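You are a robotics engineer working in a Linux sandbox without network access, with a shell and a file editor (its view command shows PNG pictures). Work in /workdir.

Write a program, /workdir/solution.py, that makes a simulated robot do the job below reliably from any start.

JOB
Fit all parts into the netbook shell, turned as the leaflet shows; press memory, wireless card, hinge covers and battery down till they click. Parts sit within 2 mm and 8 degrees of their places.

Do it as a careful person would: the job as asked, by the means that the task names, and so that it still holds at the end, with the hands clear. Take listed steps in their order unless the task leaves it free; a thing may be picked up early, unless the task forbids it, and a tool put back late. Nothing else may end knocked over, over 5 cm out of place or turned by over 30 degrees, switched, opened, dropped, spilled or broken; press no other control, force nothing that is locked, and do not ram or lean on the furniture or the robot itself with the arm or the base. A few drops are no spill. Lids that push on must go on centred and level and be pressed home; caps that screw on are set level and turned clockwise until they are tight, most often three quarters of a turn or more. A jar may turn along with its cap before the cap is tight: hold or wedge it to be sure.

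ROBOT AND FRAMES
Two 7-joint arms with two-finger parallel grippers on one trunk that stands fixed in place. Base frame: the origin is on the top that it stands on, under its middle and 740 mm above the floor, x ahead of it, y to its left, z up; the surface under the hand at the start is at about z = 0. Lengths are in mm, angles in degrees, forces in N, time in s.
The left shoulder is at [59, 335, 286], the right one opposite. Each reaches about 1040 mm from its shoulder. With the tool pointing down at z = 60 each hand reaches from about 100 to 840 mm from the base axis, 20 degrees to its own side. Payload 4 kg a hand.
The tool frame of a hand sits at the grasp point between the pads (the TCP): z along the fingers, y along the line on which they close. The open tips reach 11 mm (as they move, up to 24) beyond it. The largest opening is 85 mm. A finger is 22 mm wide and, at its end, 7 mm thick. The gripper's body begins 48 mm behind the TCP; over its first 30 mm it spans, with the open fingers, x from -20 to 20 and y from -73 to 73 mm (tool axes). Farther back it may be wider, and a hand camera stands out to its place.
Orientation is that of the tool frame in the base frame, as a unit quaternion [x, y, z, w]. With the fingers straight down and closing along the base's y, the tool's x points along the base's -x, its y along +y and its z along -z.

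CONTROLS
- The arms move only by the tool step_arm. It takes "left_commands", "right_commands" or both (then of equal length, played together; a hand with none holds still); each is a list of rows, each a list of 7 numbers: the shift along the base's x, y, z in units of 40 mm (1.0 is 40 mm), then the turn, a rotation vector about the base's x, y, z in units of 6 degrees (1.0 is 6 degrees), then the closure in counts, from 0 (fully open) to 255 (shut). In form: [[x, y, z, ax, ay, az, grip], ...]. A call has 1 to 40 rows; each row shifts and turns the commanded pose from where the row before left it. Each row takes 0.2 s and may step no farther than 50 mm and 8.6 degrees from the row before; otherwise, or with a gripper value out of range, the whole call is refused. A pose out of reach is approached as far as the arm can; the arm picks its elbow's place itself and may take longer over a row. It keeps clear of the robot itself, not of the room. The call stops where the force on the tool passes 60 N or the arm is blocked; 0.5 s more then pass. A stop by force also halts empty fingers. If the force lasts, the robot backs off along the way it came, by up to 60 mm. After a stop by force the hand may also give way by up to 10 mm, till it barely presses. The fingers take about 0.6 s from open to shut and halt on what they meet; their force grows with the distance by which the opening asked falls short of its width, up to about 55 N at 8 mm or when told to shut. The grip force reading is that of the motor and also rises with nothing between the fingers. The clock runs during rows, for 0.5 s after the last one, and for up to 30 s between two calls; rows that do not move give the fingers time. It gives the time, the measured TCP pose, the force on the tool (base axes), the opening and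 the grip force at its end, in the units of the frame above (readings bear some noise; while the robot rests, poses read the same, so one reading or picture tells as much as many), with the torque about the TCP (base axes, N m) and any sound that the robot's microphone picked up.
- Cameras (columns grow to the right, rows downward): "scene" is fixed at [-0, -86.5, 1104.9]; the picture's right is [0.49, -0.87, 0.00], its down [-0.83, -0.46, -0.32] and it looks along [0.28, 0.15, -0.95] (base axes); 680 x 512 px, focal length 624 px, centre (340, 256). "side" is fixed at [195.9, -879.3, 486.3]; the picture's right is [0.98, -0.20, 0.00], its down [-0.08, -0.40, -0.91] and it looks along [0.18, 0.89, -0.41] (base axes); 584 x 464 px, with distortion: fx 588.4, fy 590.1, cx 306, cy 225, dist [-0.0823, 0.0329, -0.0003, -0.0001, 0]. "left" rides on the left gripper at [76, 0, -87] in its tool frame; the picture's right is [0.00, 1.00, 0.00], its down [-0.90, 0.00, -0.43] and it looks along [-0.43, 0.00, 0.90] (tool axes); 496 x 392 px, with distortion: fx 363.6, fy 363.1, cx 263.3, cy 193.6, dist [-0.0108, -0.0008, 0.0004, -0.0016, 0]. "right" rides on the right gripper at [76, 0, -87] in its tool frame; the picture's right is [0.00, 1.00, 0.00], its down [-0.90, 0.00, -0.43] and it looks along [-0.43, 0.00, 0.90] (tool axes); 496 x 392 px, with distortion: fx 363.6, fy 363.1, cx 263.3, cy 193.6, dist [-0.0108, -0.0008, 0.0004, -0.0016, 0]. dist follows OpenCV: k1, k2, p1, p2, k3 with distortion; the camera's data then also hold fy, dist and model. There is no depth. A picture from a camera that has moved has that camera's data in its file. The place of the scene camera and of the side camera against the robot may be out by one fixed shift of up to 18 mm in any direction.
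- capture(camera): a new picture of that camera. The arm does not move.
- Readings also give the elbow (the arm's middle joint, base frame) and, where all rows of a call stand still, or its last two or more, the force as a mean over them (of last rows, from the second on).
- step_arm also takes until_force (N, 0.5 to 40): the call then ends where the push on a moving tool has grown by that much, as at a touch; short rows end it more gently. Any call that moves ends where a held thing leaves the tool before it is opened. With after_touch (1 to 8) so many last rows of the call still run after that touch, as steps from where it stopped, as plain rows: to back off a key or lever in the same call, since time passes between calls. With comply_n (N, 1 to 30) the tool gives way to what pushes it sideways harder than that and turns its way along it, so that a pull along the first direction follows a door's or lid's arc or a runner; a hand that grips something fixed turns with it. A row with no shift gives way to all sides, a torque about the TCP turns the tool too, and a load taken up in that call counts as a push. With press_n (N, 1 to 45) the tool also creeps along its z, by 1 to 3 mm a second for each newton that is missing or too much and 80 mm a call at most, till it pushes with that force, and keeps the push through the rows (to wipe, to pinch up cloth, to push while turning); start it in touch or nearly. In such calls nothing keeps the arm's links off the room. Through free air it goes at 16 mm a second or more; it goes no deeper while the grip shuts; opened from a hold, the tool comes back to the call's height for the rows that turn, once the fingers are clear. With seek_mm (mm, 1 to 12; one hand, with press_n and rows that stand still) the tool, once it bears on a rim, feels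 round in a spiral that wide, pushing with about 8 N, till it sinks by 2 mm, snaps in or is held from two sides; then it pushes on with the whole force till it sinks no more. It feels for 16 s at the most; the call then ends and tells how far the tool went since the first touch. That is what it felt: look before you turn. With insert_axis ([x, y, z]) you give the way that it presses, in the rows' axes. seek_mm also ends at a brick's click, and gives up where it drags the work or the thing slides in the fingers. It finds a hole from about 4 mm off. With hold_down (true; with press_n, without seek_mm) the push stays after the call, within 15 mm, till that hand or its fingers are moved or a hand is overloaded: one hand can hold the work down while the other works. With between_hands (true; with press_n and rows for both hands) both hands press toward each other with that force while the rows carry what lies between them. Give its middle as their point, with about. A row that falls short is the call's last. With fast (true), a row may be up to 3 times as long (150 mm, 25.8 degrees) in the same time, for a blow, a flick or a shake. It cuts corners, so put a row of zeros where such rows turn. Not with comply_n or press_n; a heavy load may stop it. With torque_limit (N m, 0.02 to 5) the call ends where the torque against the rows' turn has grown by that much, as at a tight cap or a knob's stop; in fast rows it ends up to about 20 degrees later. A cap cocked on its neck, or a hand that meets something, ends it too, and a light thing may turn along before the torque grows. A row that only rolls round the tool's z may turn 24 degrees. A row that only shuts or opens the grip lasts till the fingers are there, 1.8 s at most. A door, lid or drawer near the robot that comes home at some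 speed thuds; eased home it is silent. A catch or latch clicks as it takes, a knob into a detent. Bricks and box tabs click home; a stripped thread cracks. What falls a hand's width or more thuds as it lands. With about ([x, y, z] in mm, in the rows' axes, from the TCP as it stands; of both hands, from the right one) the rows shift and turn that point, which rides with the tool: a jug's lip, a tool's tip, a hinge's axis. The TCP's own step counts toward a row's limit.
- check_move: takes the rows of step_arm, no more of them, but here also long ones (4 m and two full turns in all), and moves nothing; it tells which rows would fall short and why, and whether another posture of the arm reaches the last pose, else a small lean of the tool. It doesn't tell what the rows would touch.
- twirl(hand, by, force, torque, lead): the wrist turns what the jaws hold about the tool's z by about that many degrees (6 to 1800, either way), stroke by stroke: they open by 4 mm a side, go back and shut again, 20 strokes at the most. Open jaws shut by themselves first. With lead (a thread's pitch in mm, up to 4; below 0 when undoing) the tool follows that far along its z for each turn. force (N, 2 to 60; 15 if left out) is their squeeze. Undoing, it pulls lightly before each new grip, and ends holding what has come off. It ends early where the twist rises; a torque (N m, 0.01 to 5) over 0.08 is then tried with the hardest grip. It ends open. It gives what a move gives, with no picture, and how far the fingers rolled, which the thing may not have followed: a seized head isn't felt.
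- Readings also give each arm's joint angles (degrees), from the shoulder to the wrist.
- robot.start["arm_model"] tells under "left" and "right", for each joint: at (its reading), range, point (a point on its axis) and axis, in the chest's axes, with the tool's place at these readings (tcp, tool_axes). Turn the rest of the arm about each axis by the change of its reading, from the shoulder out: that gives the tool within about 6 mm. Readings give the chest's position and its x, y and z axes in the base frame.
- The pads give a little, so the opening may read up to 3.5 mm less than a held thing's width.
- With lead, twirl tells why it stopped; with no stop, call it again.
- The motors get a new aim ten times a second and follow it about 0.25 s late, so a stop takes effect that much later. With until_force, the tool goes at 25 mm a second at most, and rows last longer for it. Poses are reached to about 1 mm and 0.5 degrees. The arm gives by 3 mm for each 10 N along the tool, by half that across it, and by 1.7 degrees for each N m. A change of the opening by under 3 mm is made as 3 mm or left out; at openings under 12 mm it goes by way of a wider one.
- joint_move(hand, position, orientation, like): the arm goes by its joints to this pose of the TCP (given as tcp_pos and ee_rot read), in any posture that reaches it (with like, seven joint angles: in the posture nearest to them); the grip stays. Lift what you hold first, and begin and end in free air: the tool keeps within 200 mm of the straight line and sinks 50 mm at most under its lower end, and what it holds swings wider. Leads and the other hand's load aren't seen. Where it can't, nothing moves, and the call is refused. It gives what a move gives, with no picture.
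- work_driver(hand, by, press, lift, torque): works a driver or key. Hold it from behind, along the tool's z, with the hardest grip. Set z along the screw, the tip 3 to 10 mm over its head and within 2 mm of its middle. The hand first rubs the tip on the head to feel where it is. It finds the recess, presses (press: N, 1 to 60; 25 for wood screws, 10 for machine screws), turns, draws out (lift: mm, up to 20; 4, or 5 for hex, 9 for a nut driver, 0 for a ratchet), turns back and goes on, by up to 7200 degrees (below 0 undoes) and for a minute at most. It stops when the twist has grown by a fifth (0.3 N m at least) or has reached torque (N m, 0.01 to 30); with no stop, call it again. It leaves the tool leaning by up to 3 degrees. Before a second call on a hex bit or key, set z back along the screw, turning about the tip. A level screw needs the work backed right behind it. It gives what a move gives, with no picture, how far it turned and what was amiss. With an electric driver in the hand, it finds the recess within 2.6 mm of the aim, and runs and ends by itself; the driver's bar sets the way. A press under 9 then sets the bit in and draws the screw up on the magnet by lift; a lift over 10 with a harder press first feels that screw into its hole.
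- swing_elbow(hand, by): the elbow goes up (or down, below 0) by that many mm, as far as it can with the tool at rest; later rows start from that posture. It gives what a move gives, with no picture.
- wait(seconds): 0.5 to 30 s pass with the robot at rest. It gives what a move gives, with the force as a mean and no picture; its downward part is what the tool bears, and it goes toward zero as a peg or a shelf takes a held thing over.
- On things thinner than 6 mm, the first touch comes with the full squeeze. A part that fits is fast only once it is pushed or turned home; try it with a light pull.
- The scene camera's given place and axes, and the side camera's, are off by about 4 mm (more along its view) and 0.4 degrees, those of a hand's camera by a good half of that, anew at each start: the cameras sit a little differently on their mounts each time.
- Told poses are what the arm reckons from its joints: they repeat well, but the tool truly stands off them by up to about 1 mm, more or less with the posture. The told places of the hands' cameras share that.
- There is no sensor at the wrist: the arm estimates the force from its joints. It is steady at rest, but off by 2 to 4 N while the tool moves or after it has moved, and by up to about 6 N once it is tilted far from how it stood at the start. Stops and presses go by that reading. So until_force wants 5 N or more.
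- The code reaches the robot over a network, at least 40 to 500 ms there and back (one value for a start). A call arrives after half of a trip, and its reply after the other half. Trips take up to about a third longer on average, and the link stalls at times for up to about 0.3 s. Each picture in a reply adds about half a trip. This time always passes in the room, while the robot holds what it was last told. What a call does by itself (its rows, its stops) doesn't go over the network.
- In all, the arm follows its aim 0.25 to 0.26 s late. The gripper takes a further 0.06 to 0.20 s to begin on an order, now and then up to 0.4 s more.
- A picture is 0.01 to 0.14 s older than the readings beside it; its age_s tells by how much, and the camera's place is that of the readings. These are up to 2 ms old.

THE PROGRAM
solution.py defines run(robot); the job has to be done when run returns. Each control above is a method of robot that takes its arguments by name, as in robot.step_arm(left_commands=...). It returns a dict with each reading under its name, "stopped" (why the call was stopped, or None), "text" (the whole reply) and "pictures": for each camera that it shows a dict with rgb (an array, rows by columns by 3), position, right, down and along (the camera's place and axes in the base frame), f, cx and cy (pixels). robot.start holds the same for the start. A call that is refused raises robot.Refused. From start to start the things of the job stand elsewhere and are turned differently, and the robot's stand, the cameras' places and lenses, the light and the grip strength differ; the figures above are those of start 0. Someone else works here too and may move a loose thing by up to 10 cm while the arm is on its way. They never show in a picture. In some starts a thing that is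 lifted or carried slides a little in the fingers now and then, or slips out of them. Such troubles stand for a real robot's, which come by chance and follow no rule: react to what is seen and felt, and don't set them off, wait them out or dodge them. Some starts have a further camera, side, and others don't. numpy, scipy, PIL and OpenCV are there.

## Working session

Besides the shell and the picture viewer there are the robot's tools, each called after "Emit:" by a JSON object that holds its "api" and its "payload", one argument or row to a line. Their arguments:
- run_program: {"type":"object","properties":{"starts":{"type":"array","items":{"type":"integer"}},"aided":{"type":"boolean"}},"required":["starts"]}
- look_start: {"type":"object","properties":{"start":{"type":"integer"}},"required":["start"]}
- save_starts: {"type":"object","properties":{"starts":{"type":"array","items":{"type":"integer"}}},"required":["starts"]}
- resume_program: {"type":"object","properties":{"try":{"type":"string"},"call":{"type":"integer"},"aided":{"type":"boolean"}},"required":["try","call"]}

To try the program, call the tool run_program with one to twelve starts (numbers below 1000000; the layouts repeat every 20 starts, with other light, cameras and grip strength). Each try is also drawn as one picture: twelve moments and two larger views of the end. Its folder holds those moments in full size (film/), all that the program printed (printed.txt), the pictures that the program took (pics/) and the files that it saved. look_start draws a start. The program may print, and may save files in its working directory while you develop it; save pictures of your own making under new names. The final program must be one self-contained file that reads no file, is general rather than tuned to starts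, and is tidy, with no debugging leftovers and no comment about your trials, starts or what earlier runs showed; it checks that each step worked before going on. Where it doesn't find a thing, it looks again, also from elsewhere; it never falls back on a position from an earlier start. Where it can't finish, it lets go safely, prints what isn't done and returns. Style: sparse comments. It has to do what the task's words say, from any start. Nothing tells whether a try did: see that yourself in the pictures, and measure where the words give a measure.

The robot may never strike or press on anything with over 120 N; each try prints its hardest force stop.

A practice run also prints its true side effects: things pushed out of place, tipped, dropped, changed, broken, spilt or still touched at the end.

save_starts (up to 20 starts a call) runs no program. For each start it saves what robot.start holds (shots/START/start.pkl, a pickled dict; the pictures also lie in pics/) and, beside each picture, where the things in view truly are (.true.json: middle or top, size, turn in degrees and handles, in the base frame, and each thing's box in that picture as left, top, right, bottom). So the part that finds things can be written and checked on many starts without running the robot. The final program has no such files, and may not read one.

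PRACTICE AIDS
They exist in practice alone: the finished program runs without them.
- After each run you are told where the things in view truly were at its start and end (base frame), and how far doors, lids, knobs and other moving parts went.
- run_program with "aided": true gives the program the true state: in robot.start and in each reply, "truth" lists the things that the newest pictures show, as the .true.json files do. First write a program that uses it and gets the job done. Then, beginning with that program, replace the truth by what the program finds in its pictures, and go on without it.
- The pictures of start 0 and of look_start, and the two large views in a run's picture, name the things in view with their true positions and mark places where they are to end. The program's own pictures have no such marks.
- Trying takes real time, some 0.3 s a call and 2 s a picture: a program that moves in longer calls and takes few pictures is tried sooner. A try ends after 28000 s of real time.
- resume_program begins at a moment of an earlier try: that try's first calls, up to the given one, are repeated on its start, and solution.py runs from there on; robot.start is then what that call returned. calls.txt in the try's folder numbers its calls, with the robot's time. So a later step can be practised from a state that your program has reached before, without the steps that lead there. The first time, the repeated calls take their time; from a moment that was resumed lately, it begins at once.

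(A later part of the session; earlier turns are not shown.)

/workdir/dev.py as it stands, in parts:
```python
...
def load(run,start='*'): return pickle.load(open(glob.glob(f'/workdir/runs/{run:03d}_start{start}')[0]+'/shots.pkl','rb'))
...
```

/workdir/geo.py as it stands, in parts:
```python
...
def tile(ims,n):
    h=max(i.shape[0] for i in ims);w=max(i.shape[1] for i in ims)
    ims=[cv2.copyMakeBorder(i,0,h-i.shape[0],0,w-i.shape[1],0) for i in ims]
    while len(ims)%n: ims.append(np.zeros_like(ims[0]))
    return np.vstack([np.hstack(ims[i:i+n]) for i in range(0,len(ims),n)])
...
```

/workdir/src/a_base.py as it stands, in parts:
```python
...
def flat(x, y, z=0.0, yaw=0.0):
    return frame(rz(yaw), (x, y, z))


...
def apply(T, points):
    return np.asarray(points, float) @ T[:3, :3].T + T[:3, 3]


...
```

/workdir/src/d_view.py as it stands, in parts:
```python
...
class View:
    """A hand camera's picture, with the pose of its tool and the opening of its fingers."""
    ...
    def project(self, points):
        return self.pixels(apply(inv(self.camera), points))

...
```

```bash
cd /workdir && cat src/d_view.py src/f_arm.py spy.py body.py dev.py
```

```text
# ---------------------------------------------------------------- pictures, and fitting a model's edges to them

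MOUNT = frame(turn([0, -25.51, 0]) @ rz(90), (75.75, 0, -86.9))


class View:
    """A hand camera's picture, with the pose of its tool and the opening of its fingers."""

    def __init__(self, picture, mount=MOUNT, width=85.0):
        self.rgb = np.ascontiguousarray(picture['rgb'][..., :3])
        self.image = cv2.GaussianBlur(self.rgb.astype(np.float32), (0, 0), 0.6)
        self.f = np.array([picture['f'], picture.get('fy', picture['f'])], float)
        self.c = np.array([picture['cx'], picture['cy']], float)
        self.dist = np.array(picture.get('dist', [0] * 5), float)
        axes = np.array([picture['right'], picture['down'], picture['along']], float).T
        self.tool = frame(Rotation.from_matrix(axes).as_matrix(), picture['position']) @ inv(MOUNT)
        self.camera = self.tool @ mount
        self.width = width
        self.size = np.array(self.rgb.shape[1::-1])

    def pixels(self, q):
        """Where points that are given in the camera's frame appear."""
        z = np.maximum(q[..., 2], 1.0)
        x, y = np.clip(q[..., 0] / z, -2, 2), np.clip(q[..., 1] / z, -2, 2)
        k1, k2, p1, p2, k3 = self.dist
        r = np.minimum(x * x + y * y, 1.5)
        return np.stack([x * k + 2 * p1 * x * y + p2 * (r + 2 * x * x),
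                         y * k + p1 * (r + 2 * y * y) + 2 * p2 * x * y], -1) * self.f + self.c

    def project(self, points):
        return self.pixels(apply(inv(self.camera), points))

    def inside(self, uv, margin=3):
        return ((uv >= margin) & (uv <= self.size - 1 - margin)).all(-1)


def sample(image, uv):
    uv = uv.astype(np.float32)
    return cv2.remap(image, uv[..., 0], uv[..., 1], cv2.INTER_LINEAR, borderMode=cv2.BORDER_REPLICATE)


class Outline:
    """The edges of a model that a view should show, and how strongly the picture has an edge across each."""

    STEP = 0.5

    def __init__(self, view, model, T, reach, screens=(), most=500):
        self.view, self.model = view, model
        to_camera = inv(view.camera) @ T
        eye = inv(to_camera)[:3, 3]
        rays = model.edge_points - eye
        q = apply(to_camera, model.edge_points)
        front = (np.einsum('nsk,nk->ns', model.sides, rays) < 0).any(1)
        i = np.flatnonzero(front & view.inside(view.pixels(q)) & (q[:, 2] > 30))
        i = i[np.linalg.norm(np.cross(unit(rays[i]), model.edge_ways[i]), axis=1) > 0.3]
        far = np.linalg.norm(rays[i], axis=1)
        across = unit(np.cross(rays[i], model.edge_ways[i])) * (far / view.f[0])[:, None]
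        d, stuff, normal = model.cast(eye, unit(np.vstack([rays[i] - 0.3 * across, rays[i] + 0.3 * across])))
        d, stuff, normal = d.reshape(2, -1), stuff.reshape(2, -1), normal.reshape(2, -1, 3)
        crease = (stuff[0] == stuff[1]) & (stuff[0] >= 0) & ((normal[0] * normal[1]).sum(1) < 0.8)
        keep = (np.abs(d - far).min(0) < 1.2) & (d.min(0) > far - 1.5) & ((stuff[0] != stuff[1]) | crease)
        for other, place in screens:
            A = inv(place) @ T
            for side in (-2.0, 2.0):
                k = np.flatnonzero(keep)
                aside = unit(rays[i[k]] + side * across[k]) @ A[:3, :3].T
                keep[k] = other.cast(apply(A, eye), aside)[0] > far[k] + 3
        k = np.flatnonzero(keep)
        if len(k) > most:
            k = k[np.linspace(0, len(k) - 1, most).astype(int)]
        self.index, self.stuff, self.crease = i[k], stuff[:, k], crease[k]
        self.points = model.edge_points[self.index]
        self.uv = view.pixels(q[self.index])
        ahead = view.pixels(apply(to_camera, self.points + 0.5 * model.edge_ways[self.index]))
        along = unit(ahead - self.uv)
        self.normal = np.c_[-along[:, 1], along[:, 0]]
        beside = view.pixels(apply(to_camera, self.points + across[k])) - self.uv
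        self.normal *= np.sign((beside * self.normal).sum(1))[:, None]
        self.offsets = np.arange(-reach - 1, reach + 1.01, self.STEP)
        if len(k):
            self.measure(along)

    def measure(self, along):
        s = np.r_[self.offsets[0] - self.STEP, self.offsets, self.offsets[-1] + self.STEP]
        line = self.uv[:, None] + s[None, :, None] * self.normal[:, None]
        colour = sum(sample(self.view.image, line + t * along[:, None]) for t in (-1.2, 0, 1.2)) / 3
        slope = (colour[:, 2:] - colour[:, :-2]) / (2 * self.STEP)
        self.slope = np.linalg.norm(slope, axis=2) / math.sqrt(3)
        table = np.array(list(COLOURS.values()), float)
        known = ~np.isin(self.stuff, [-1, STUFFS.index('metal'), STUFFS.index('hole')]).any(0) & ~self.crease
        expected = unit(table[self.stuff[1]] - table[self.stuff[0]])
        signed = np.maximum(np.einsum('nsk,nk->ns', slope, expected), 0) / math.sqrt(3)
        self.slope[known] = signed[known]
        g = self.slope
        peak = (g[:, 1:-1] > g[:, :-2]) & (g[:, 1:-1] >= g[:, 2:]) & (g[:, 1:-1] > 1.2)
        bend = np.minimum(g[:, :-2] - 2 * g[:, 1:-1] + g[:, 2:], -1e-6)
        self.spots = self.offsets[1:-1] + np.clip((g[:, :-2] - g[:, 2:]) / (2 * bend), -0.5, 0.5) * self.STEP
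        self.strength = peak * g[:, 1:-1] ** 2 / (g[:, 1:-1] ** 2 + 7.0 ** 2)

    def match(self, T, spread):
        """Per edge point: how far off the best picture edge lies (px), its weight, and its change with a twist."""
        to_camera = inv(self.view.camera) @ T
        q = apply(to_camera, self.points)
        now = ((self.view.pixels(q) - self.uv) * self.normal).sum(1)
        off = self.spots - now[:, None]
        merit = self.strength / (1 + (off / spread) ** 2) ** 2
        best = merit.argmax(1)
        rows = np.arange(len(best))
        n = self.normal * self.view.f / q[:, 2:]
        g = np.c_[n, -(n * q[:, :2]).sum(1) / q[:, 2]] @ to_camera[:3, :3]
        weight = merit[rows, best] * np.where(self.crease, 0.5, 1.0)
        return off[rows, best], weight, np.c_[g, np.radians(np.cross(self.points, g))]


class Fit:
    def __init__(self, pose, info, score, count):
        self.pose, self.info, self.score, self.count = pose, info, score, count


def fit_edges(model, T, views, spreads=(4, 2, 1), slack=(5, 5, 5, 10, 10, 10), screens=None, prior=None):
    """Refines pose T. slack is how far (mm, degrees; the model's axes) the pose is expected to lie from prior."""
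    prior = T if prior is None else prior
    stiffness = np.diag(1 / np.square(slack)) if np.ndim(slack) == 1 else slack
    info, score, count = np.zeros((6, 6)), 0.0, 0
    for spread in spreads:
        outlines = [Outline(v, model, T, round(2 * spread + 1), screens(v) if screens else ()) for v in views]
        outlines = [o for o in outlines if len(o.points)]
        if not outlines:
            return Fit(T, np.zeros((6, 6)), 0.0, 0)
        for width in spread * np.array([1.5, 1.2, 1.0, 0.8, 0.7]):
            info, pull = np.zeros((6, 6)), np.zeros(6)
            for outline in outlines:
                off, weight, J = outline.match(T, width)
                weight = weight * min(1.0, 120 / len(weight)) / max(width, 1.0) ** 2
                info += J.T @ (J * weight[:, None])
                pull += J.T @ (off * weight)
            T = nudged(T, np.linalg.solve(info + stiffness, pull + stiffness @ twist_between(T, prior)))
        weights = np.concatenate([o.match(T, 1.2)[1] for o in outlines])
        worth = np.concatenate([np.where(o.crease, 0.5, 1.0) for o in outlines])
        score, count = weights.sum() / worth.sum(), len(weights)
    return Fit(T, info, score, count)

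# ---------------------------------------------------------------- the arms

def tool_turn(yaw, pitch=0.0):
    """Fingers down, turned by yaw; pitch leans the tool so that its camera looks more nearly straight down."""
    return rz(yaw) @ turn([0, pitch, 0]) @ DOWN


def yaw_and_lean(T):
    R = T[:3, :3] @ DOWN
    yaw = yaw_of(R)
    return yaw, turn_of(rz(-yaw) @ R)


class Arm:
    def __init__(self, robot, side):
        self.robot, self.side = robot, side
        self.chain = {k: np.array(v, float) for k, v in robot.start['arm_model'][side].items()}
        self.chest = frame(np.array(robot.start['chest axes']).T, robot.start['chest position'])
        self.shoulder = apply(self.chest, self.chain['point'][1])
        self.mount = MOUNT
        self.counts = 0
        self.read(robot.start)
        self.goal = self.pose

    def read(self, reply):
        self.reply = reply
        R = Rotation.from_quat(reply[self.side + '_ee_rot']).as_matrix()
        self.pose = frame(R, reply[self.side + '_tcp_pos'])
        self.force = np.array(reply[self.side + '_force'], float)
        self.width = float(reply[self.side + '_grip_width'])
        self.joints = np.array(reply[self.side + '_joint angles'], float)

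    def bearing(self, T):
        d = apply(T, [0, 0, -300]) - self.shoulder
        return math.degrees(math.atan2(d[1], d[0]))

    def winding(self, T):
        """How far the last joint stands from the middle of its range, with the elbow up."""
        return wrap(yaw_and_lean(T)[0] - self.bearing(T) - 180)

    def path(self, A, B, winding=None, step=45.0, swing=8.0):
        """Poses from A to B along a straight line, turning the way round that the wrist allows."""
        (yaw_a, lean_a), (yaw_b, lean_b) = yaw_and_lean(A), yaw_and_lean(B)
        start = self.winding(A)
        if winding is not None:
            start = winding + wrap(start - winding)
        change = self.winding(B) - start + wrap(self.bearing(B) - self.bearing(A))
        if abs(wrap(yaw_b - yaw_a)) < 25 and abs(start + wrap(self.winding(B) - start)) < 190:
            change = wrap(yaw_b - yaw_a)
        d = B[:3, 3] - A[:3, 3]
        n = max(1, math.ceil(norm(d) / step), math.ceil((abs(change) + norm(lean_b - lean_a)) / swing))
        poses = [frame(rz(yaw_a + s * change) @ turn(lean_a + s * (lean_b - lean_a)) @ DOWN, A[:3, 3] + s * d)
                 for s in np.arange(1, n + 1) / n]
        return poses, start + change - wrap(self.bearing(B) - self.bearing(A))

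    def route(self, stops, **pace):
        poses, winding = [self.goal], -self.joints[6] * (1 if self.side == 'left' else -1)
        for stop in stops:
            more, winding = self.path(poses[-1], stop, winding, **pace)
            poses += more
        return poses

    def rows(self, poses):
        return [[float(x) for x in np.r_[(B[:3, 3] - A[:3, 3]) / 40, turn_of(B[:3, :3] @ A[:3, :3].T) / 6]]
                + [self.counts] for A, B in zip(poses, poses[1:])]

    def send(self, rows, **options):
        self.read(self.robot.step_arm(**{self.side + '_commands': rows}, **options))
        return self.reply['stopped']

    def still(self, n):
        return [[0.0] * 6 + [self.counts]] * n

    def move(self, *stops, rest=0, step=45.0, **options):
        """Goes through these poses; tells whether it got to the last."""
        rows = self.rows(self.route(stops, step=step)) + self.still(rest)
        for k in range(0, len(rows), 40):
            if self.send(rows[k:k + 40], **options):
                self.goal = self.pose
                return False
        off = twist_between(self.pose, stops[-1])
        arrived = norm(off[:3]) < 6 and norm(off[3:]) < 3
        self.goal = stops[-1] if arrived else self.pose
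        return arrived

    def look(self):
        view = View(self.robot.capture(camera=self.side)['pictures'][self.side], self.mount, self.width)
        self.pose = view.tool
        return view

import pickle, time
class Spy:
    """dev only: logs calls and keeps pictures"""
    def __init__(s, robot):
        s.r = robot; s.start = robot.start; s.Refused = robot.Refused; s.shots = []; s.n = 0; s.tag = ''; s.last = robot.start
        s.log = open('log.txt', 'w'); s.t0 = time.time()
    def note(s, *a):
        with np.printoptions(precision=2, suppress=True, linewidth=250): print(*a, file=s.log, flush=True)
    def save(s): pickle.dump(s.shots, open('shots.pkl', 'wb'))
    def __getattr__(s, name):
        def call(**kw):
            s.n += 1
            try: r = getattr(s.r, name)(**kw)
            except s.Refused as e:
                s.note('  #%d %s REFUSED %s' % (s.n, name, e)); raise
            if name == 'capture':
                h = kw['camera']; c = dict(r['pictures'][h]); c['jpg'] = None
                c.update(tag=s.tag, hand=h, n=s.n, truth=r.get('truth'), width=s.last.get(h + '_grip_width'))
                s.shots.append(c); s.note('  #%d pic %d %s %s' % (s.n, len(s.shots) - 1, h, s.tag))
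            elif name == 'check_move': s.note('  #%d check' % s.n, r['text'].replace('\n', ' | ')[:400])
            else:
                s.last = r; h = kw.get('hand') or ('left' if 'left_commands' in kw else 'right')
                extra = [l for l in r['text'].split('\n') if not l.startswith(('left_', 'right_', 'chest', 't:', 'left joints', 'right joints'))]
                rows = kw.get(h + '_commands', [])
                s.note('  #%d t%.0f %s %s' % (s.n, r['t'], name[:4], h[0]), len(rows), 'g%s' % (rows[-1][6] if rows else ''), r[h + '_tcp_pos'], 'F', r[h + '_force'], 'w', r[h + '_grip_width'], r[h + '_finger_force'],
                       'q', [round(q) for q in r[h + '_joint angles']], {k: v for k, v in kw.items() if 'commands' not in k} or '', extra or '')
            return r
        return call
def run(robot):
    robot=Spy(robot)
    try: collect(robot)
    finally: robot.save()
def collect(robot):
    coin=[t for t in robot.start['truth'] if t['name']=='coin cell'][0]
    S=flat(*coin['centre'][:2],8,coin['yaw'])@flat(315,157)
    yaw0=coin['yaw']+90
    A={h:Arm(robot,h) for h in('left','right')}
    def over(a,p,z,yaw,pitch=25.5):
        R=tool_turn(yaw,pitch);C=R@MOUNT[:3,:3]
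        return frame(R,np.r_[p[:2],z]-R@MOUNT[:3,3])
    def snap(a,T,tag):
        a.move(T,rest=2);robot.tag=tag;v=a.look();robot.note('  err',twist_between(T,v.tool));return v
    snap(A['left'],over(A['left'],[330,130],520,10),'first')
    snap(A['right'],over(A['right'],[330,-330],520,-40),'first')
    park={'left':frame(tool_turn(90),[280,430,340]),'right':frame(tool_turn(-90),[280,-560,340])}
    A['right'].move(park['right'])
    for h in A:
        a=A[h];sg=-1 if h=='left' else 1
        for X,Y in((290,100),(290,-180),(60,-180),(60,100)):
            p=apply(S,[sg*X,Y,0])
            best=None
            for y in(yaw0+90,yaw0-90,yaw0+180,yaw0):
                T=over(a,p,420,y);d=norm((apply(T,[0,0,-300])-a.shoulder)[:2])
                c=abs(a.winding(T))/180+max(0,300-d)/100+max(0,d-560)/50+max(0,180-norm(apply(T,[0,0,-150])[:2]))/30
                if best is None or c<best[0]:best=c,T
            snap(a,best[1],'survey')
        c=apply(S,[sg*45,-10,0]);b=a.bearing(frame(DOWN,c))
        a.move(frame(tool_turn(b+180+135*sg),[*c[:2],330]))
        for k,w in enumerate((135,45,-45,-135)):
            R=tool_turn(b+180+w*sg)
            snap(a,frame(R,c+UP*55+R[:,0]*5),'shell')
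            if k==1:
                for g in(60,120,180,220,0):
                    a.counts=g;a.send(a.still(5));robot.tag='finger';a.look()
        snap(a,frame(tool_turn(b+180-135*sg,15),c+UP*150),'shell')
        a.move(raised(a.goal,160),park[h])
import sys,glob,pickle,json,time
sys.path.insert(0,'/workdir')
from geo import tile,ortho,proj,tri,onz
for f in sorted(glob.glob('/workdir/src/*.py')):
    exec(compile(open(f).read(),f,'exec'))
np.set_printoptions(precision=2,suppress=True,linewidth=170)
def load(run,start='*'): return pickle.load(open(glob.glob(f'/workdir/runs/{run:03d}_start{start}')[0]+'/shots.pkl','rb'))
def draw(view,items,scale=3,crop=None,screens=None,rot=True):
    im=cv2.resize(view.rgb[:,:,::-1],None,fx=scale,fy=scale,interpolation=cv2.INTER_CUBIC);pts=[]
    for model,T in items:
        o=Outline(view,model,T,3,screens(view) if screens else (),most=3000)
        if not len(o.points): continue
        off,w,J=o.match(T,1.2);pts.append(o.uv)
        for uv,ww in zip(o.uv,w/np.where(o.crease,.5,1)):
            p=((uv+.5)*scale-.5)*8
            cv2.circle(im,(int(p[0]),int(p[1])),8,(0,255,0) if ww>.4 else (255,0,255),-1,cv2.LINE_AA,3)
    if crop and pts:
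        p=np.vstack(pts);c=(p.min(0)+p.max(0))/2*scale;r=max((p.max(0)-p.min(0)).max()*scale*.62,20)
        f=crop/2/r;im=cv2.warpAffine(im,np.array([[f,0,crop/2-f*c[0]],[0,f,crop/2-f*c[1]]]),(crop,crop),flags=cv2.INTER_LINEAR)
    elif crop: im=cv2.resize(im,(crop,crop))
    return cv2.rotate(im,cv2.ROTATE_180) if rot else im
def shape_fit(build,par,free,obs,spreads=(3,2,1.2,.8,.8),sig=None,screens=None,pprior=3.0,verbose=True):
    """obs: list of [view,T]; each view gets its own pose with prior sig about its T."""
    par=dict(par);p0=dict(par);Ts=[T for v,T in obs];sig=np.diag(1/np.square(sig if sig is not None else [.7,.7,.7,.15,.15,.15]))
    V=lambda p:np.vstack([s.points for s in build(p)])
    for sp in spreads:
        m=Model(build(par),1.5);v0=V(par);D=np.stack([(V({**par,k:par[k]+.01})-v0)/.01 for k in free],-1)
        outs=[Outline(v,m,T,round(2*sp+1),screens(v) if screens else (),most=1500) for (v,_),T in zip(obs,Ts)]
        n=len(free);dp=np.zeros(n)
        for it in range(3):
            N=n+6*len(obs);H=np.zeros((N,N));b=np.zeros(N);H[:n,:n]+=np.eye(n)/pprior**2;b[:n]-=(dp+np.array([par[k]-p0[k] for k in free]))/pprior**2;res=[]
            for j,o in enumerate(outs):
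                s=slice(n+6*j,n+6*j+6);H[s,s]+=sig;b[s]+=sig@twist_between(Ts[j],obs[j][1])
                if not len(o.points): continue
                e=m.ends[o.index];a=m.share[o.index][:,:,None];dP=D[e[:,0]]*(1-a)+D[e[:,1]]*a
                o.points=m.edge_points[o.index]+dP@dp
                off,w,J=o.match(Ts[j],sp);Jp=np.einsum('nk,nkp->np',J[:,:3],dP);res.append(off[w>.3]);w=w/sp**2
                A=np.c_[Jp,J];idx=np.r_[:n,n+6*j:n+6*j+6];H[np.ix_(idx,idx)]+=A.T@(A*w[:,None]);b[idx]+=A.T@(off*w)
            x=np.linalg.solve(H,b);dp+=x[:n];Ts=[nudged(T,x[n+6*j:n+6*j+6]) for j,T in enumerate(Ts)]
        for k,d in zip(free,dp):par[k]+=d
    sd=np.sqrt(np.diag(np.linalg.inv(H)))[:n]
    if verbose:print('rms %.2f'%np.concatenate(res).std(),' '.join('%s=%.2f(%.2f)'%(k,par[k],s) for k,s in zip(free,sd)))
    return par,Ts
def handeye(views,Ts,mount=None,kin=(.4,.4,.4,.06,.06,.06)):
    """views with fitted object poses Ts -> mount, object pose"""
    from scipy.optimize import least_squares
    CO=[inv(v.camera)@T for v,T in zip(views,Ts)]
    def f(x):
        X=nudged(MOUNT,x[:6]);O=nudged(Ts[0],x[6:])
        return np.r_[np.concatenate([twist_between(v.tool,O@inv(c)@inv(X))/kin for v,c in zip(views,CO)]),x[:6]/[3,3,3,.3,.3,.3]]
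    r=least_squares(f,np.zeros(12),loss='soft_l1');x=r.x
    return nudged(MOUNT,x[:6]),nudged(Ts[0],x[6:]),(r.fun[:-6].reshape(-1,6)*kin)
```

```bash
cd /workdir && cat m4.py
```

```text
from dev import *
HAND=Model([box('black',0,s*54,26,26,-60,12) for s in(-1,1)]+[box('black',0,s*60,44,30,-70,-22) for s in(-1,1)],50)
scr=lambda v:[(HAND,v.tool)]
def calib(pics,T):
    from scipy.optimize import least_squares
    V=[View(p) for p in pics]
    CO=[inv(v.camera)@fit_edges(SHELL,T,[v],(7,4,2,1),(3,3,3,.3,.3,.5),scr).pose for v in V]
    P=Model(pad_solids(85.1),1.5);fs=[fit_edges(P,v.tool,[v],(8,5,3,1.5,1),(3,3,3,.3,.3,.3)) for v in V]
    f=max(fs,key=lambda f:f.score);v=V[fs.index(f)];CF=inv(v.camera)@f.pose
    def res(x):
        X=nudged(MOUNT,x[:6]);O=nudged(T,x[6:])
        return np.r_[np.concatenate([twist_between(v.tool,O@inv(c)@inv(X))/[.3,.3,.3,.05,.05,.05] for v,c in zip(V,CO)]),x[:6]/[3,3,3,.3,.3,.3],(X@CF)[:3,3]/[.5,.2,.15]]
    r=least_squares(res,np.zeros(12),loss='soft_l1');print('calib',r.x,r.fun[-3:],[round(f.score,2) for f in fs])
    return nudged(MOUNT,r.x[:6])
def side_mark(stuff,outline,x):
    return mark(stuff,outline,abs(x)).moved(frame(np.array([[0,0,np.sign(x)],[np.sign(x),0,0],[0,1,0]])))
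def holes(xy,z,d,D=None):
    return [mark('gold',circle(x,y,D),z) for x,y in xy if D]+[mark('hole',circle(x,y,d,12),z,2) for x,y in xy]
def brackets(x,y,w,d,arm,z0,z1):
    return [b for s in(-1,1) for b in [box('black',x+s*(w/2+1),y,2,d+4,z0,z1)]+[box('black',x+s*(w-arm)/2,y+t*(d/2+1),arm,2,z0,z1) for t in(-1,1)]]
D={}
D['coin']=(dict(d=24,h=5),lambda p:[prism('metal',circle(0,0,p['d'],24),0,p['h'])],(246,315,15,-90),['d','h'])
D['sink']=(dict(w=34,d=34,h=12,e=2,ew=12,L=58,hx=23,hd=4.6,b=3,ft=1),lambda p:[box('copper',0,0,p['w'],p['d'],0,p['b']),box('copper',0,0,p['L'],p['ew'],0,p['e'])]+[box('copper',x,0,p['ft'],p['d'],p['b'],p['h']) for x in np.linspace(-1,1,11)*(p['w']-p['ft'])/2]+holes([(-p['hx'],0),(p['hx'],0)],p['e'],p['hd']),(373,212,8,-95),None)
D['fan']=(dict(w=45,h=10.5,o=40,l=12,lz=10.5),lambda p:[box('black',0,0,p['w'],p['w'],0,p['h']),mark('hole',circle(0,0,p['o'],24),p['h']),mark('black',circle(0,0,16),p['h'],2),mark('metal',circle(0,0,p['l']),p['lz'],3)],(365,322,8,58),None)
D['mem']=(dict(w=68,d=30,t=2.5,h=4,cx=16.3,cy=3.5,cw=11,cd=13,gy=-12.5,gw=64,gd=3.6),lambda p:[box('blue',0,0,p['w'],p['d'],0,p['t']),mark('gold',oblong(0,p['gy'],p['gw'],p['gd']),p['t'])]+[box('black',k*p['cx'],p['cy'],p['cw'],p['cd'],p['t'],p['h']) for k in(-1.5,-.5,.5,1.5)],(306,290,15,-90),None)
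D['wifi']=(dict(w=30,d=27,t=2.5,h=4,cy=3,cw=20,cd=15,gy=-11,gw=26,gd=3.6),lambda p:[box('red',0,0,p['w'],p['d'],0,p['t']),mark('gold',oblong(0,p['gy'],p['gw'],p['gd']),p['t']),box('metal',0,p['cy'],p['cw'],p['cd'],p['t'],p['h'])],(309,200,15,-84),None)
D['spk']=(dict(w=20,d=28,h=15,o=16,i=13,z=15),lambda p:[box('black',0,0,p['w'],p['d'],0,p['h']),mark('metal',circle(0,0,p['o'],20),p['z']),mark('black',circle(0,0,p['i'],20),p['z'],2)],(154,60,0,37),None)
D['drive']=(dict(w=54,d=39,h=10,lw=42,ld=29,o=8),lambda p:[box('metal',0,0,p['w'],p['d'],0,p['h']),mark('label',oblong(0,0,p['lw'],p['ld']),p['h']),mark('orange',oblong(0,(p['ld']-p['o'])/2,p['lw'],p['o']),p['h'],2)],(486,-205,8,-94),None)
D['reader']=(dict(w=36,d=24,h=11,sw=26,sd=2.6,sy=0),lambda p:[box('yellow',0,0,p['w'],p['d'],0,p['h']),mark('black',oblong(0,p['sy'],p['sw'],p['sd']),p['h'])],(419,-192,8,-83),None)
D['inlet']=(dict(w=18,d=14,h=15,z=9.5,hd=5),lambda p:[box('purple',0,0,p['w'],p['d'],0,p['h'])]+[side_mark('black',circle(0,p['z'],p['hd'],12),s*p['w']/2) for s in(-1,1)],(346,-307,8,163),None)
D['hinge']=(dict(w=24,d=36,t=2,h=18,bw=14,bd=10,tw=10,td=6,c=15,hy=12,hd=4.6),lambda p:[box('metal',0,0,p['w'],p['d'],0,p['t']),stack('metal',(oblong(0,0,p['bw'],p['bd']),p['t']),(oblong(0,0,p['bw'],p['bd']),p['c']),(oblong(0,0,p['tw'],p['td']),p['h']))]+holes([(0,-p['hy']),(0,p['hy'])],p['t'],p['hd']),(373,-261,8,-175),None)
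D['buf']=(dict(d=11,h=13,hd=4.5),lambda p:[prism('red',circle(0,0,p['d'],20),0,p['h'])]+holes([(0,0)],p['h'],p['hd']),(418,-284,8,22),None)
D['port']=(dict(w=44,d=34,t=1.8,h=12,bx=14,bw=15,bd=27,hx=-15,hy=9,hd=4.6,D=9),lambda p:[box('green',0,0,p['w'],p['d'],0,p['t']),box('metal',p['bx'],0,p['bw'],p['bd'],p['t'],p['h'])]+holes([(p['hx'],-p['hy']),(p['hx'],p['hy'])],p['t'],p['hd'],p['D']),(522,-342,10,28),None)
D['board']=(dict(w=140,d=86,t=2,hx1=-62,hx2=16,hx3=62,hy1=35,hy3=-1,hd=4.6,D=9.5,cx=-22,cy=17,cw=24,ch=3.5,px=23,ph=11,kx=-32,ky=-24,ki=25,kh=6,kd=20,kz=3,mx=24,my=-24,mw=68.8,md=30.8,ma=15,mh=6.5,mpw=50,mpd=16,mph=3.5,wx=46,wy=22,ww=30.8,wd=27.8,wa=5,wpw=22,wpd=16,ax=-62,aw=16,ay=-4,ad=24,ah=14,by=-26,bd=17,bh=14,qx=18,qy=12,qw=12,qh=3),
 lambda p:[box('green',0,0,p['w'],p['d'],0,p['t']),box('label',p['cx'],p['cy'],p['cw'],p['cw'],p['t'],p['ch']),prism('metal',circle(p['kx'],p['ky'],p['kd'],20),p['t'],p['kz']),box('black',p['mx'],p['my'],p['mpw'],p['mpd'],p['t'],p['mph']),box('black',p['wx'],p['wy'],p['wpw'],p['wpd'],p['t'],p['mph']),box('metal',p['ax'],p['ay'],p['aw'],p['ad'],p['t'],p['ah']),box('metal',p['ax'],p['by'],p['aw'],p['bd'],p['t'],p['bh']),box('black',p['qx'],p['qy'],p['qw'],p['qw'],p['t'],p['qh'])]
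 +[peg('hole',p['cx']+s*p['px'],p['cy'],p['t'],p['ph']) for s in(-1,1)]+ring('black',circle(p['kx'],p['ky'],p['ki']),circle(p['kx'],p['ky'],p['ki']+4),p['t'],p['kh'])+brackets(p['mx'],p['my'],p['mw'],p['md'],p['ma'],p['t'],p['mh'])+brackets(p['wx'],p['wy'],p['ww'],p['wd'],p['wa'],p['t'],p['mh'])+holes([(p['hx1'],p['hy1']),(p['hx2'],p['hy1']),(p['hx3'],p['hy3'])],p['t'],p['hd'],p['D']),(469,255,15,-90),None)
if __name__=='__main__':
    S=load(4);X={h:calib([s for s in S if s['tag']=='shell'+h[0].upper()],flat(403,0,7.6,-90)) for h in('left','right')}
    pickle.dump(X,open('X18.pkl','wb'));ims=[]
    for n,(par,b,P,free) in D.items():
        V=[View(s,X[s['hand']]) for s in S if s['tag']==n];T=flat(*P);m=Model(b(par),1.5)
        T0=[T] if n!='port' else [nudged(T,[0,0,0,20*np.cos(a),20*np.sin(a),0]) for a in np.arange(8)*np.pi/4]
        T=max((fit_edges(m,t,V,(6,3,1.5),(3,3,3,8,8,5) if n=='port' else (3,3,3,.2,.2,3),scr) for t in T0),key=lambda f:f.score).pose
        for it in range(3):
            print(n,T[:3,3],end=' ') if it==2 else 0
            par,Ts=shape_fit(b,par,free or list(par),[[v,T] for v in V],screens=scr,verbose=it==2,spreads=(3,1.5,1) if it<2 else (1,.8),sig=[.3,.3,.3,.08,.08,.08],pprior=1.5)
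            m=Model(b(par),1.5);T=fit_edges(m,T,V,(1.5,1),(3,3,3,8,8,5) if n=='port' else (3,3,3,.2,.2,3),scr).pose
        if n=='board': big=draw(V[2],[(m,Ts[2])],4,900,scr)
        else: ims.append(draw(V[2],[(m,Ts[2])],5,300,scr))
    cv2.imwrite('v/a.png',np.hstack([tile(ims,4),big])[:,:2000])
```

View /workdir/start0/pics/000_scene.png

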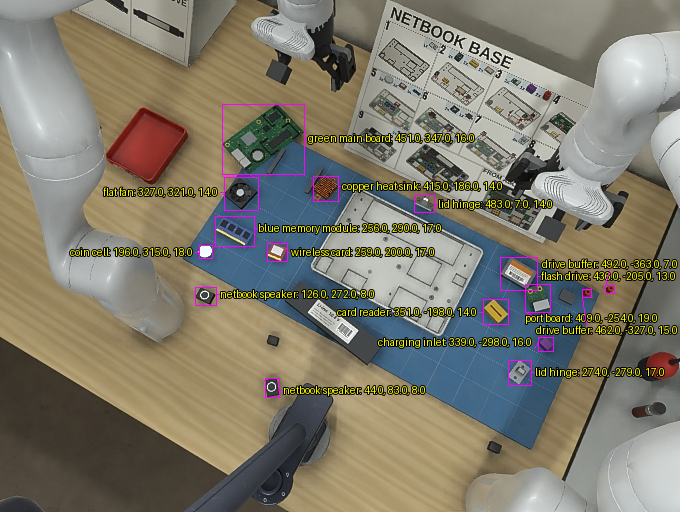

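```bash
cd /workdir && ls runs v; ls shots/0 shots/0/pics; python3 - <<'E'
import json,glob
for f in glob.glob('shots/0/pics/*.true.json'):
    d=json.load(open(f)); print(f); 
    print(json.dumps(d)[:600])
E
cat runs/005_start0/log.txt | head -30 | cut -c1-250
```

```text
runs:
002_start0
003_start0
004_start18
005_start0
005_start1

v:
a.png
b.png
m0.png
m12.png
m16.png
m4.png
m8.png
shots/0:
pics
start.pkl

shots/0/pics:
000_left.json
000_left.png
000_left.true.json
000_right.json
000_right.png
000_right.true.json
000_scene.json
000_scene.png
000_scene.true.json
000_side.json
000_side.png
000_side.true.json
shots/0/pics/000_side.true.json
{"time_s": 0.0, "things": [{"name": "green main board", "centre": [451.0, 347.0, 16.0], "size": [140.0, 86.0, 15.0], "yaw": -20.0, "tilt": 0, "foot_top_z": [8.0, 23.0], "box": [278, 177, 345, 194]}, {"name": "coin cell", "centre": [196.0, 315.0, 18.0], "size": [24.0, 24.0, 5.0], "yaw": -90.0, "tilt": 0, "foot_top_z": [15.0, 20.0], "box": [193, 193, 204, 199]}, {"name": "copper heat sink", "centre": [415.0, 186.0, 14.0], "size": [58.0, 34.0, 12.0], "yaw": 170.0, "tilt": 0, "foot_top_z": [8.0, 20.0], "box": [296, 206, 326, 218]}, {"name": "flat fan", "centre": [327.0, 321.0, 14.0], "size": [45.0
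shots/0/pics/000_scene.true.json
{"time_s": 0.0, "things": [{"name": "green main board", "centre": [451.0, 347.0, 16.0], "size": [140.0, 86.0, 15.0], "yaw": -20.0, "tilt": 0, "foot_top_z": [8.0, 23.0], "box": [222, 104, 304, 174]}, {"name": "coin cell", "centre": [196.0, 315.0, 18.0], "size": [24.0, 24.0, 5.0], "yaw": -90.0, "tilt": 0, "foot_top_z": [15.0, 20.0], "box": [199, 245, 212, 258]}, {"name": "copper heat sink", "centre": [415.0, 186.0, 14.0], "size": [58.0, 34.0, 12.0], "yaw": 170.0, "tilt": 0, "foot_top_z": [8.0, 20.0], "box": [313, 176, 338, 201]}, {"name": "flat fan", "centre": [327.0, 321.0, 14.0], "size": [45.0
shots/0/pics/000_right.true.json
{"time_s": 0.0, "things": [{"name": "green main board", "centre": [451.0, 347.0, 16.0], "size": [140.0, 86.0, 15.0], "yaw": -20.0, "tilt": 0, "foot_top_z": [8.0, 23.0]}, {"name": "coin cell", "centre": [196.0, 315.0, 18.0], "size": [24.0, 24.0, 5.0], "yaw": -90.0, "tilt": 0, "foot_top_z": [15.0, 20.0]}, {"name": "copper heat sink", "centre": [415.0, 186.0, 14.0], "size": [58.0, 34.0, 12.0], "yaw": 170.0, "tilt": 0, "foot_top_z": [8.0, 20.0]}, {"name": "flat fan", "centre": [327.0, 321.0, 14.0], "size": [45.0, 45.0, 11.0], "yaw": -101.0, "tilt": 0, "foot_top_z": [8.0, 19.0]}, {"name": "port boa
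shots/0/pics/000_left.true.json
{"time_s": 0.0, "things": [{"name": "green main board", "centre": [451.0, 347.0, 16.0], "size": [140.0, 86.0, 15.0], "yaw": -20.0, "tilt": 0, "foot_top_z": [8.0, 23.0], "box": [305, -13, 469, 158]}, {"name": "coin cell", "centre": [196.0, 315.0, 18.0], "size": [24.0, 24.0, 5.0], "yaw": -90.0, "tilt": 0, "foot_top_z": [15.0, 20.0]}, {"name": "copper heat sink", "centre": [415.0, 186.0, 14.0], "size": [58.0, 34.0, 12.0], "yaw": 170.0, "tilt": 0, "foot_top_z": [8.0, 20.0], "box": [170, -14, 217, 63]}, {"name": "flat fan", "centre": [327.0, 321.0, 14.0], "size": [45.0, 45.0, 11.0], "yaw": -101.0, 
  #1 t2 step l 8 g0 [360.1, 135.0, 409.0] F [-0.6, 0.0, 2.4] w 85.1 0.0 q [0, 25, -37, 66, -4, 111, 132]  
  #2 pic 0 left first
  err [ 0.23  0.33  0.01 -0.23  0.03 -0.19]
  #3 t6 step r 11 g0 [353.7, -349.9, 409.6] F [1.5, -0.6, 0.5] w 85.1 0.1 q [-38, 16, -31, 77, -6, 111, 145]  
  #4 pic 1 right first
  err [-0.37 -0.4  -0.25 -0.06  0.25 -0.12]
  #5 t9 step r 10 g0 [279.5, -560.5, 339.9] F [2.3, 2.2, 0.7] w 85.1 0.1 q [-59, 2, -12, 99, 0, 79, 136]  
  #6 t13 step l 13 g0 [452.3, 321.4, 309.1] F [0.0, -0.7, 0.2] w 85.1 0.2 q [-30, 17, -16, 93, -21, 78, 110]  
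  #7 pic 2 left survey
  err [-0.92  0.57 -0.9   0.12 -0.21  0.04]
  #8 t17 step l 14 g0 [203.6, 289.7, 308.4] F [0.5, 0.1, 1.9] w 85.1 0.1 q [-25, -1, -33, 113, -3, 93, 174]  
  #9 pic 3 left survey
  err [ 0.4   0.39  0.13 -0.19 -0.09  0.07]
  #10 t20 step l 8 g0 [202.8, 60.1, 308.8] F [0.0, 0.1, 1.7] w 85.1 0.1 q [8, 18, -48, 96, -7, 86, 125]  
  #11 pic 4 left survey
  err [ 1.07  0.73  0.64 -0.14  0.02  0.06]
  #12 t27 step l 25 g0 [421.5, 60.0, 308.7] F [-0.1, 1.1, 0.1] w 85.1 0.1 q [23, 10, -32, 102, 31, 56, -67]  
  #13 pic 5 left survey
  err [-0.48 -0.87 -0.42 -0.22  0.04  0.08]
  #14 t33 step l 26 g0 [343.2, 44.7, 330.1] F [-0.3, -1.6, 0.8] w 85.1 0.0 q [0, 26, -69, 86, 24, 84, 111]  
  #15 t36 step l 8 g0 [338.7, 44.3, 62.9] F [-0.7, 2.0, 2.7] w 85.1 0.0 q [13, 44, -49, 113, 47, 45, 91]  
  #16 pic 6 left shell
  err [-1.   -0.16 -0.06  0.01  0.03 -0.07]
  #17 t40 step l 14 g0 [343.3, 39.4, 63.1] F [1.6, 1.0, 2.5] w 85.1 0.1 q [28, 37, -26, 112, 26, 37, 20]  
  #18 pic 7 left shell
  err [-0.08 -0.31 -0.08  0.03 -0.29  0.38]
  #19 t42 step l 5 g60 [343.3, 39.5, 63.0] F [1.4, 1.0, 1.7] w 65.3 0.2 q [28, 37, -26, 112, 26, 37, 20]  
  #20 pic 8 left finger
  #21 t45 step l 5 g120 [343.3, 39.5, 62.9] F [1.4, 1.1, 2.0] w 45.1 0.0 q [28, 37, -26, 112, 26, 37, 20]  
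  #22 pic 9 left finger
```

```bash
cd /workdir && python3 - <<'E'
import json,glob,collections
names=collections.Counter()
for s in range(20):
    d=json.load(open(f'shots/{s}/pics/000_scene.true.json'))
    for t in d['things']: names[t['name']]+=1
    if s==0:
        for t in d['things']: print({k:v for k,v in t.items() if k!='box'})
        print([k for k in d])
print(names)
E
```

```text
{'name': 'green main board', 'centre': [451.0, 347.0, 16.0], 'size': [140.0, 86.0, 15.0], 'yaw': -20.0, 'tilt': 0, 'foot_top_z': [8.0, 23.0]}
{'name': 'coin cell', 'centre': [196.0, 315.0, 18.0], 'size': [24.0, 24.0, 5.0], 'yaw': -90.0, 'tilt': 0, 'foot_top_z': [15.0, 20.0]}
{'name': 'copper heat sink', 'centre': [415.0, 186.0, 14.0], 'size': [58.0, 34.0, 12.0], 'yaw': 170.0, 'tilt': 0, 'foot_top_z': [8.0, 20.0]}
{'name': 'flat fan', 'centre': [327.0, 321.0, 14.0], 'size': [45.0, 45.0, 11.0], 'yaw': -101.0, 'tilt': 0, 'foot_top_z': [8.0, 19.0]}
{'name': 'port board', 'centre': [409.0, -254.0, 19.0], 'size': [44.0, 34.0, 12.0], 'yaw': -136.0, 'tilt': 14, 'foot_top_z': [8.0, 30.0]}
{'name': 'flash drive', 'centre': [436.0, -205.0, 13.0], 'size': [54.0, 39.0, 10.0], 'yaw': -94.0, 'tilt': 0, 'foot_top_z': [8.0, 18.0]}
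{'name': 'card reader', 'centre': [351.0, -198.0, 14.0], 'size': [36.0, 24.0, 11.0], 'yaw': -110.0, 'tilt': 0, 'foot_top_z': [8.0, 19.0]}
{'name': 'charging inlet', 'centre': [339.0, -298.0, 16.0], 'size': [18.0, 14.0, 15.0], 'yaw': -108.0, 'tilt': 0, 'foot_top_z': [8.0, 23.0]}
{'name': 'netbook speaker', 'centre': [126.0, 272.0, 8.0], 'size': [20.0, 28.0, 15.0], 'yaw': -176.0, 'tilt': 0, 'foot_top_z': [0.0, 15.0]}
{'name': 'drive buffer', 'centre': [462.0, -327.0, 15.0], 'size': [11.0, 11.0, 13.0], 'yaw': 0.0, 'tilt': 0, 'foot_top_z': [8.0, 21.0]}
{'name': 'lid hinge', 'centre': [483.0, 7.0, 14.0], 'size': [24.0, 36.0, 18.0], 'yaw': 2.0, 'tilt': 34, 'foot_top_z': [0.0, 29.0]}
{'name': 'netbook speaker', 'centre': [44.0, 83.0, 8.0], 'size': [20.0, 28.0, 15.0], 'yaw': -50.0, 'tilt': 0, 'foot_top_z': [0.0, 15.0]}
{'name': 'drive buffer', 'centre': [492.0, -363.0, 7.0], 'size': [11.0, 11.0, 13.0], 'yaw': -107.0, 'tilt': 0, 'foot_top_z': [0.0, 13.0]}
{'name': 'lid hinge', 'centre': [274.0, -279.0, 17.0], 'size': [24.0, 36.0, 18.0], 'yaw': 80.0, 'tilt': 0, 'foot_top_z': [8.0, 26.0]}
{'name': 'blue memory module', 'centre': [256.0, 290.0, 17.0], 'size': [68.0, 30.0, 4.0], 'yaw': -90.0, 'tilt': 0, 'foot_top_z': [15.0, 19.0]}
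{'name': 'wireless card', 'centre': [259.0, 200.0, 17.0], 'size': [30.0, 27.0, 4.0], 'yaw': -84.0, 'tilt': 0, 'foot_top_z': [15.0, 19.0]}
['time_s', 'things']
Counter({'netbook speaker': 40, 'lid hinge': 40, 'drive buffer': 39, 'green main board': 20, 'coin cell': 20, 'copper heat sink': 20, 'flat fan': 20, 'port board': 20, 'flash drive': 20, 'card reader': 20, 'charging inlet': 20, 'blue memory module': 20, 'wireless card': 20, 'hinge cover': 1})
```

```bash
cd /workdir && python3 - <<'E'
from dev import *
S=load(5,0)
ims=[s['rgb'][:,:,::-1] for s in S if s['tag'] in('first','survey')]
cv2.imwrite('v/a.png',tile(ims,4))
print([ (i,s['hand']) for i,s in enumerate(S) if s['tag'] in('first','survey')])
print([t['name'] for t in S[2]['truth']])
E
```

```text
[(0, 'left'), (1, 'right'), (2, 'left'), (3, 'left'), (4, 'left'), (5, 'left'), (16, 'right'), (17, 'right'), (18, 'right'), (19, 'right')]
['green main board', 'coin cell', 'copper heat sink', 'flat fan', 'port board', 'flash drive', 'card reader', 'charging inlet', 'netbook speaker', 'drive buffer', 'lid hinge', 'netbook speaker', 'drive buffer', 'lid hinge', 'blue memory module', 'wireless card']
```

View /workdir/v/a.png

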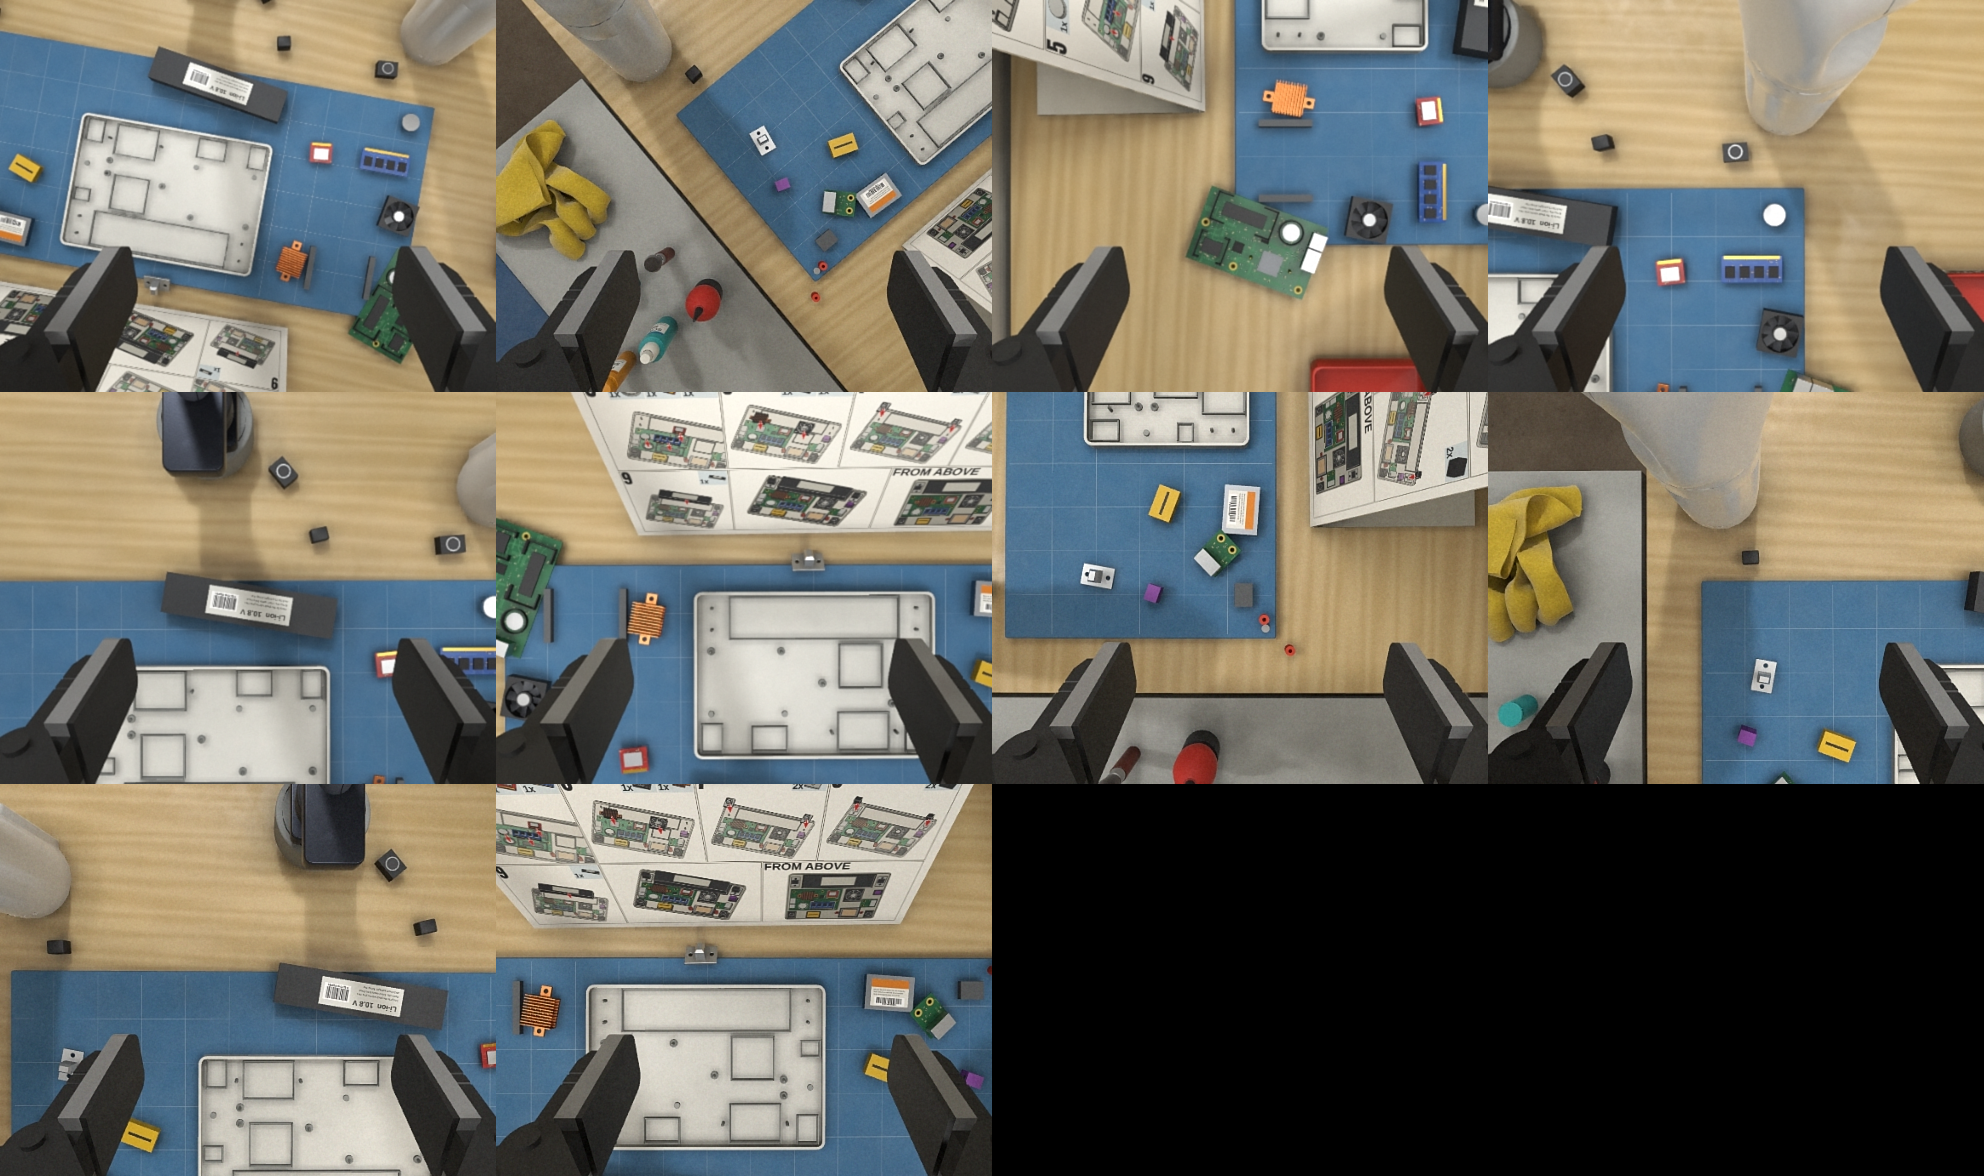

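```bash
cd /workdir && python3 - <<'E'
from dev import *
S=load(4);X=pickle.load(open('X18.pkl','rb'))
V=[View(s,X[s['hand']]) for s in S if s['tag']=='board']
T=flat(469,255,15,-90)
ims=[]
for v in V[:4]:
    c=v.project(apply(T,[[30,0,4]]))[0];f=3.2
    ims.append(cv2.warpAffine(v.rgb[:,:,::-1],np.array([[f,0,420-f*c[0]],[0,f,330-f*c[1]]]),(840,660),flags=cv2.INTER_CUBIC))
print(len(V));cv2.imwrite('v/a.png',tile(ims,2))
S5=load(5,0)
for i in (0,1,2,3): print([t['centre'] for t in S5[i]['truth'] if 'main' in t['name']])
st=pickle.load(open('shots/0/start.pkl','rb'));print(st['arm_model']['left'])
E
```

```text
12
[[451.0, 347.0, 16.0]]
[[451.0, 347.0, 16.0]]
[[451.0, 347.0, 16.0]]
[[451.0, 347.0, 16.0]]
{'at': [-12.52, 23.36, -34.15, 91.12, 13.61, 69.59, 155.76], 'range': [[-175.0, 175.0], [-126.0, 126.0], [-175.0, 175.0], [2.0, 145.0], [-175.0, 175.0], [-117.0, 117.0], [-175.0, 175.0]], 'point': [[60.0, 330.0, -128.3], [58.8, 335.2, 0.0], [138.9, 359.6, 193.2], [218.3, 371.8, 387.7], [394.5, 285.7, 317.0], [485.1, 244.8, 280.3], [485.3, 244.1, 112.9]], 'axis': [[0.0, 0.0, -1.0], [-0.2168, 0.9762, 0.0], [0.3871, 0.086, 0.918], [0.3237, 0.9196, -0.2226], [0.8556, -0.3849, -0.3461], [0.4097, 0.9122, -0.0019], [0.0018, -0.0029, -1.0]], 'slides': [False, False, False, False, False, False, False], 'tcp': [485.6, 243.7, -29.2], 'tool_axes': [[-1.0, -0.001, -0.0018], [-0.001, 1.0, -0.0029], [0.0018, -0.0029, -1.0]]}
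```

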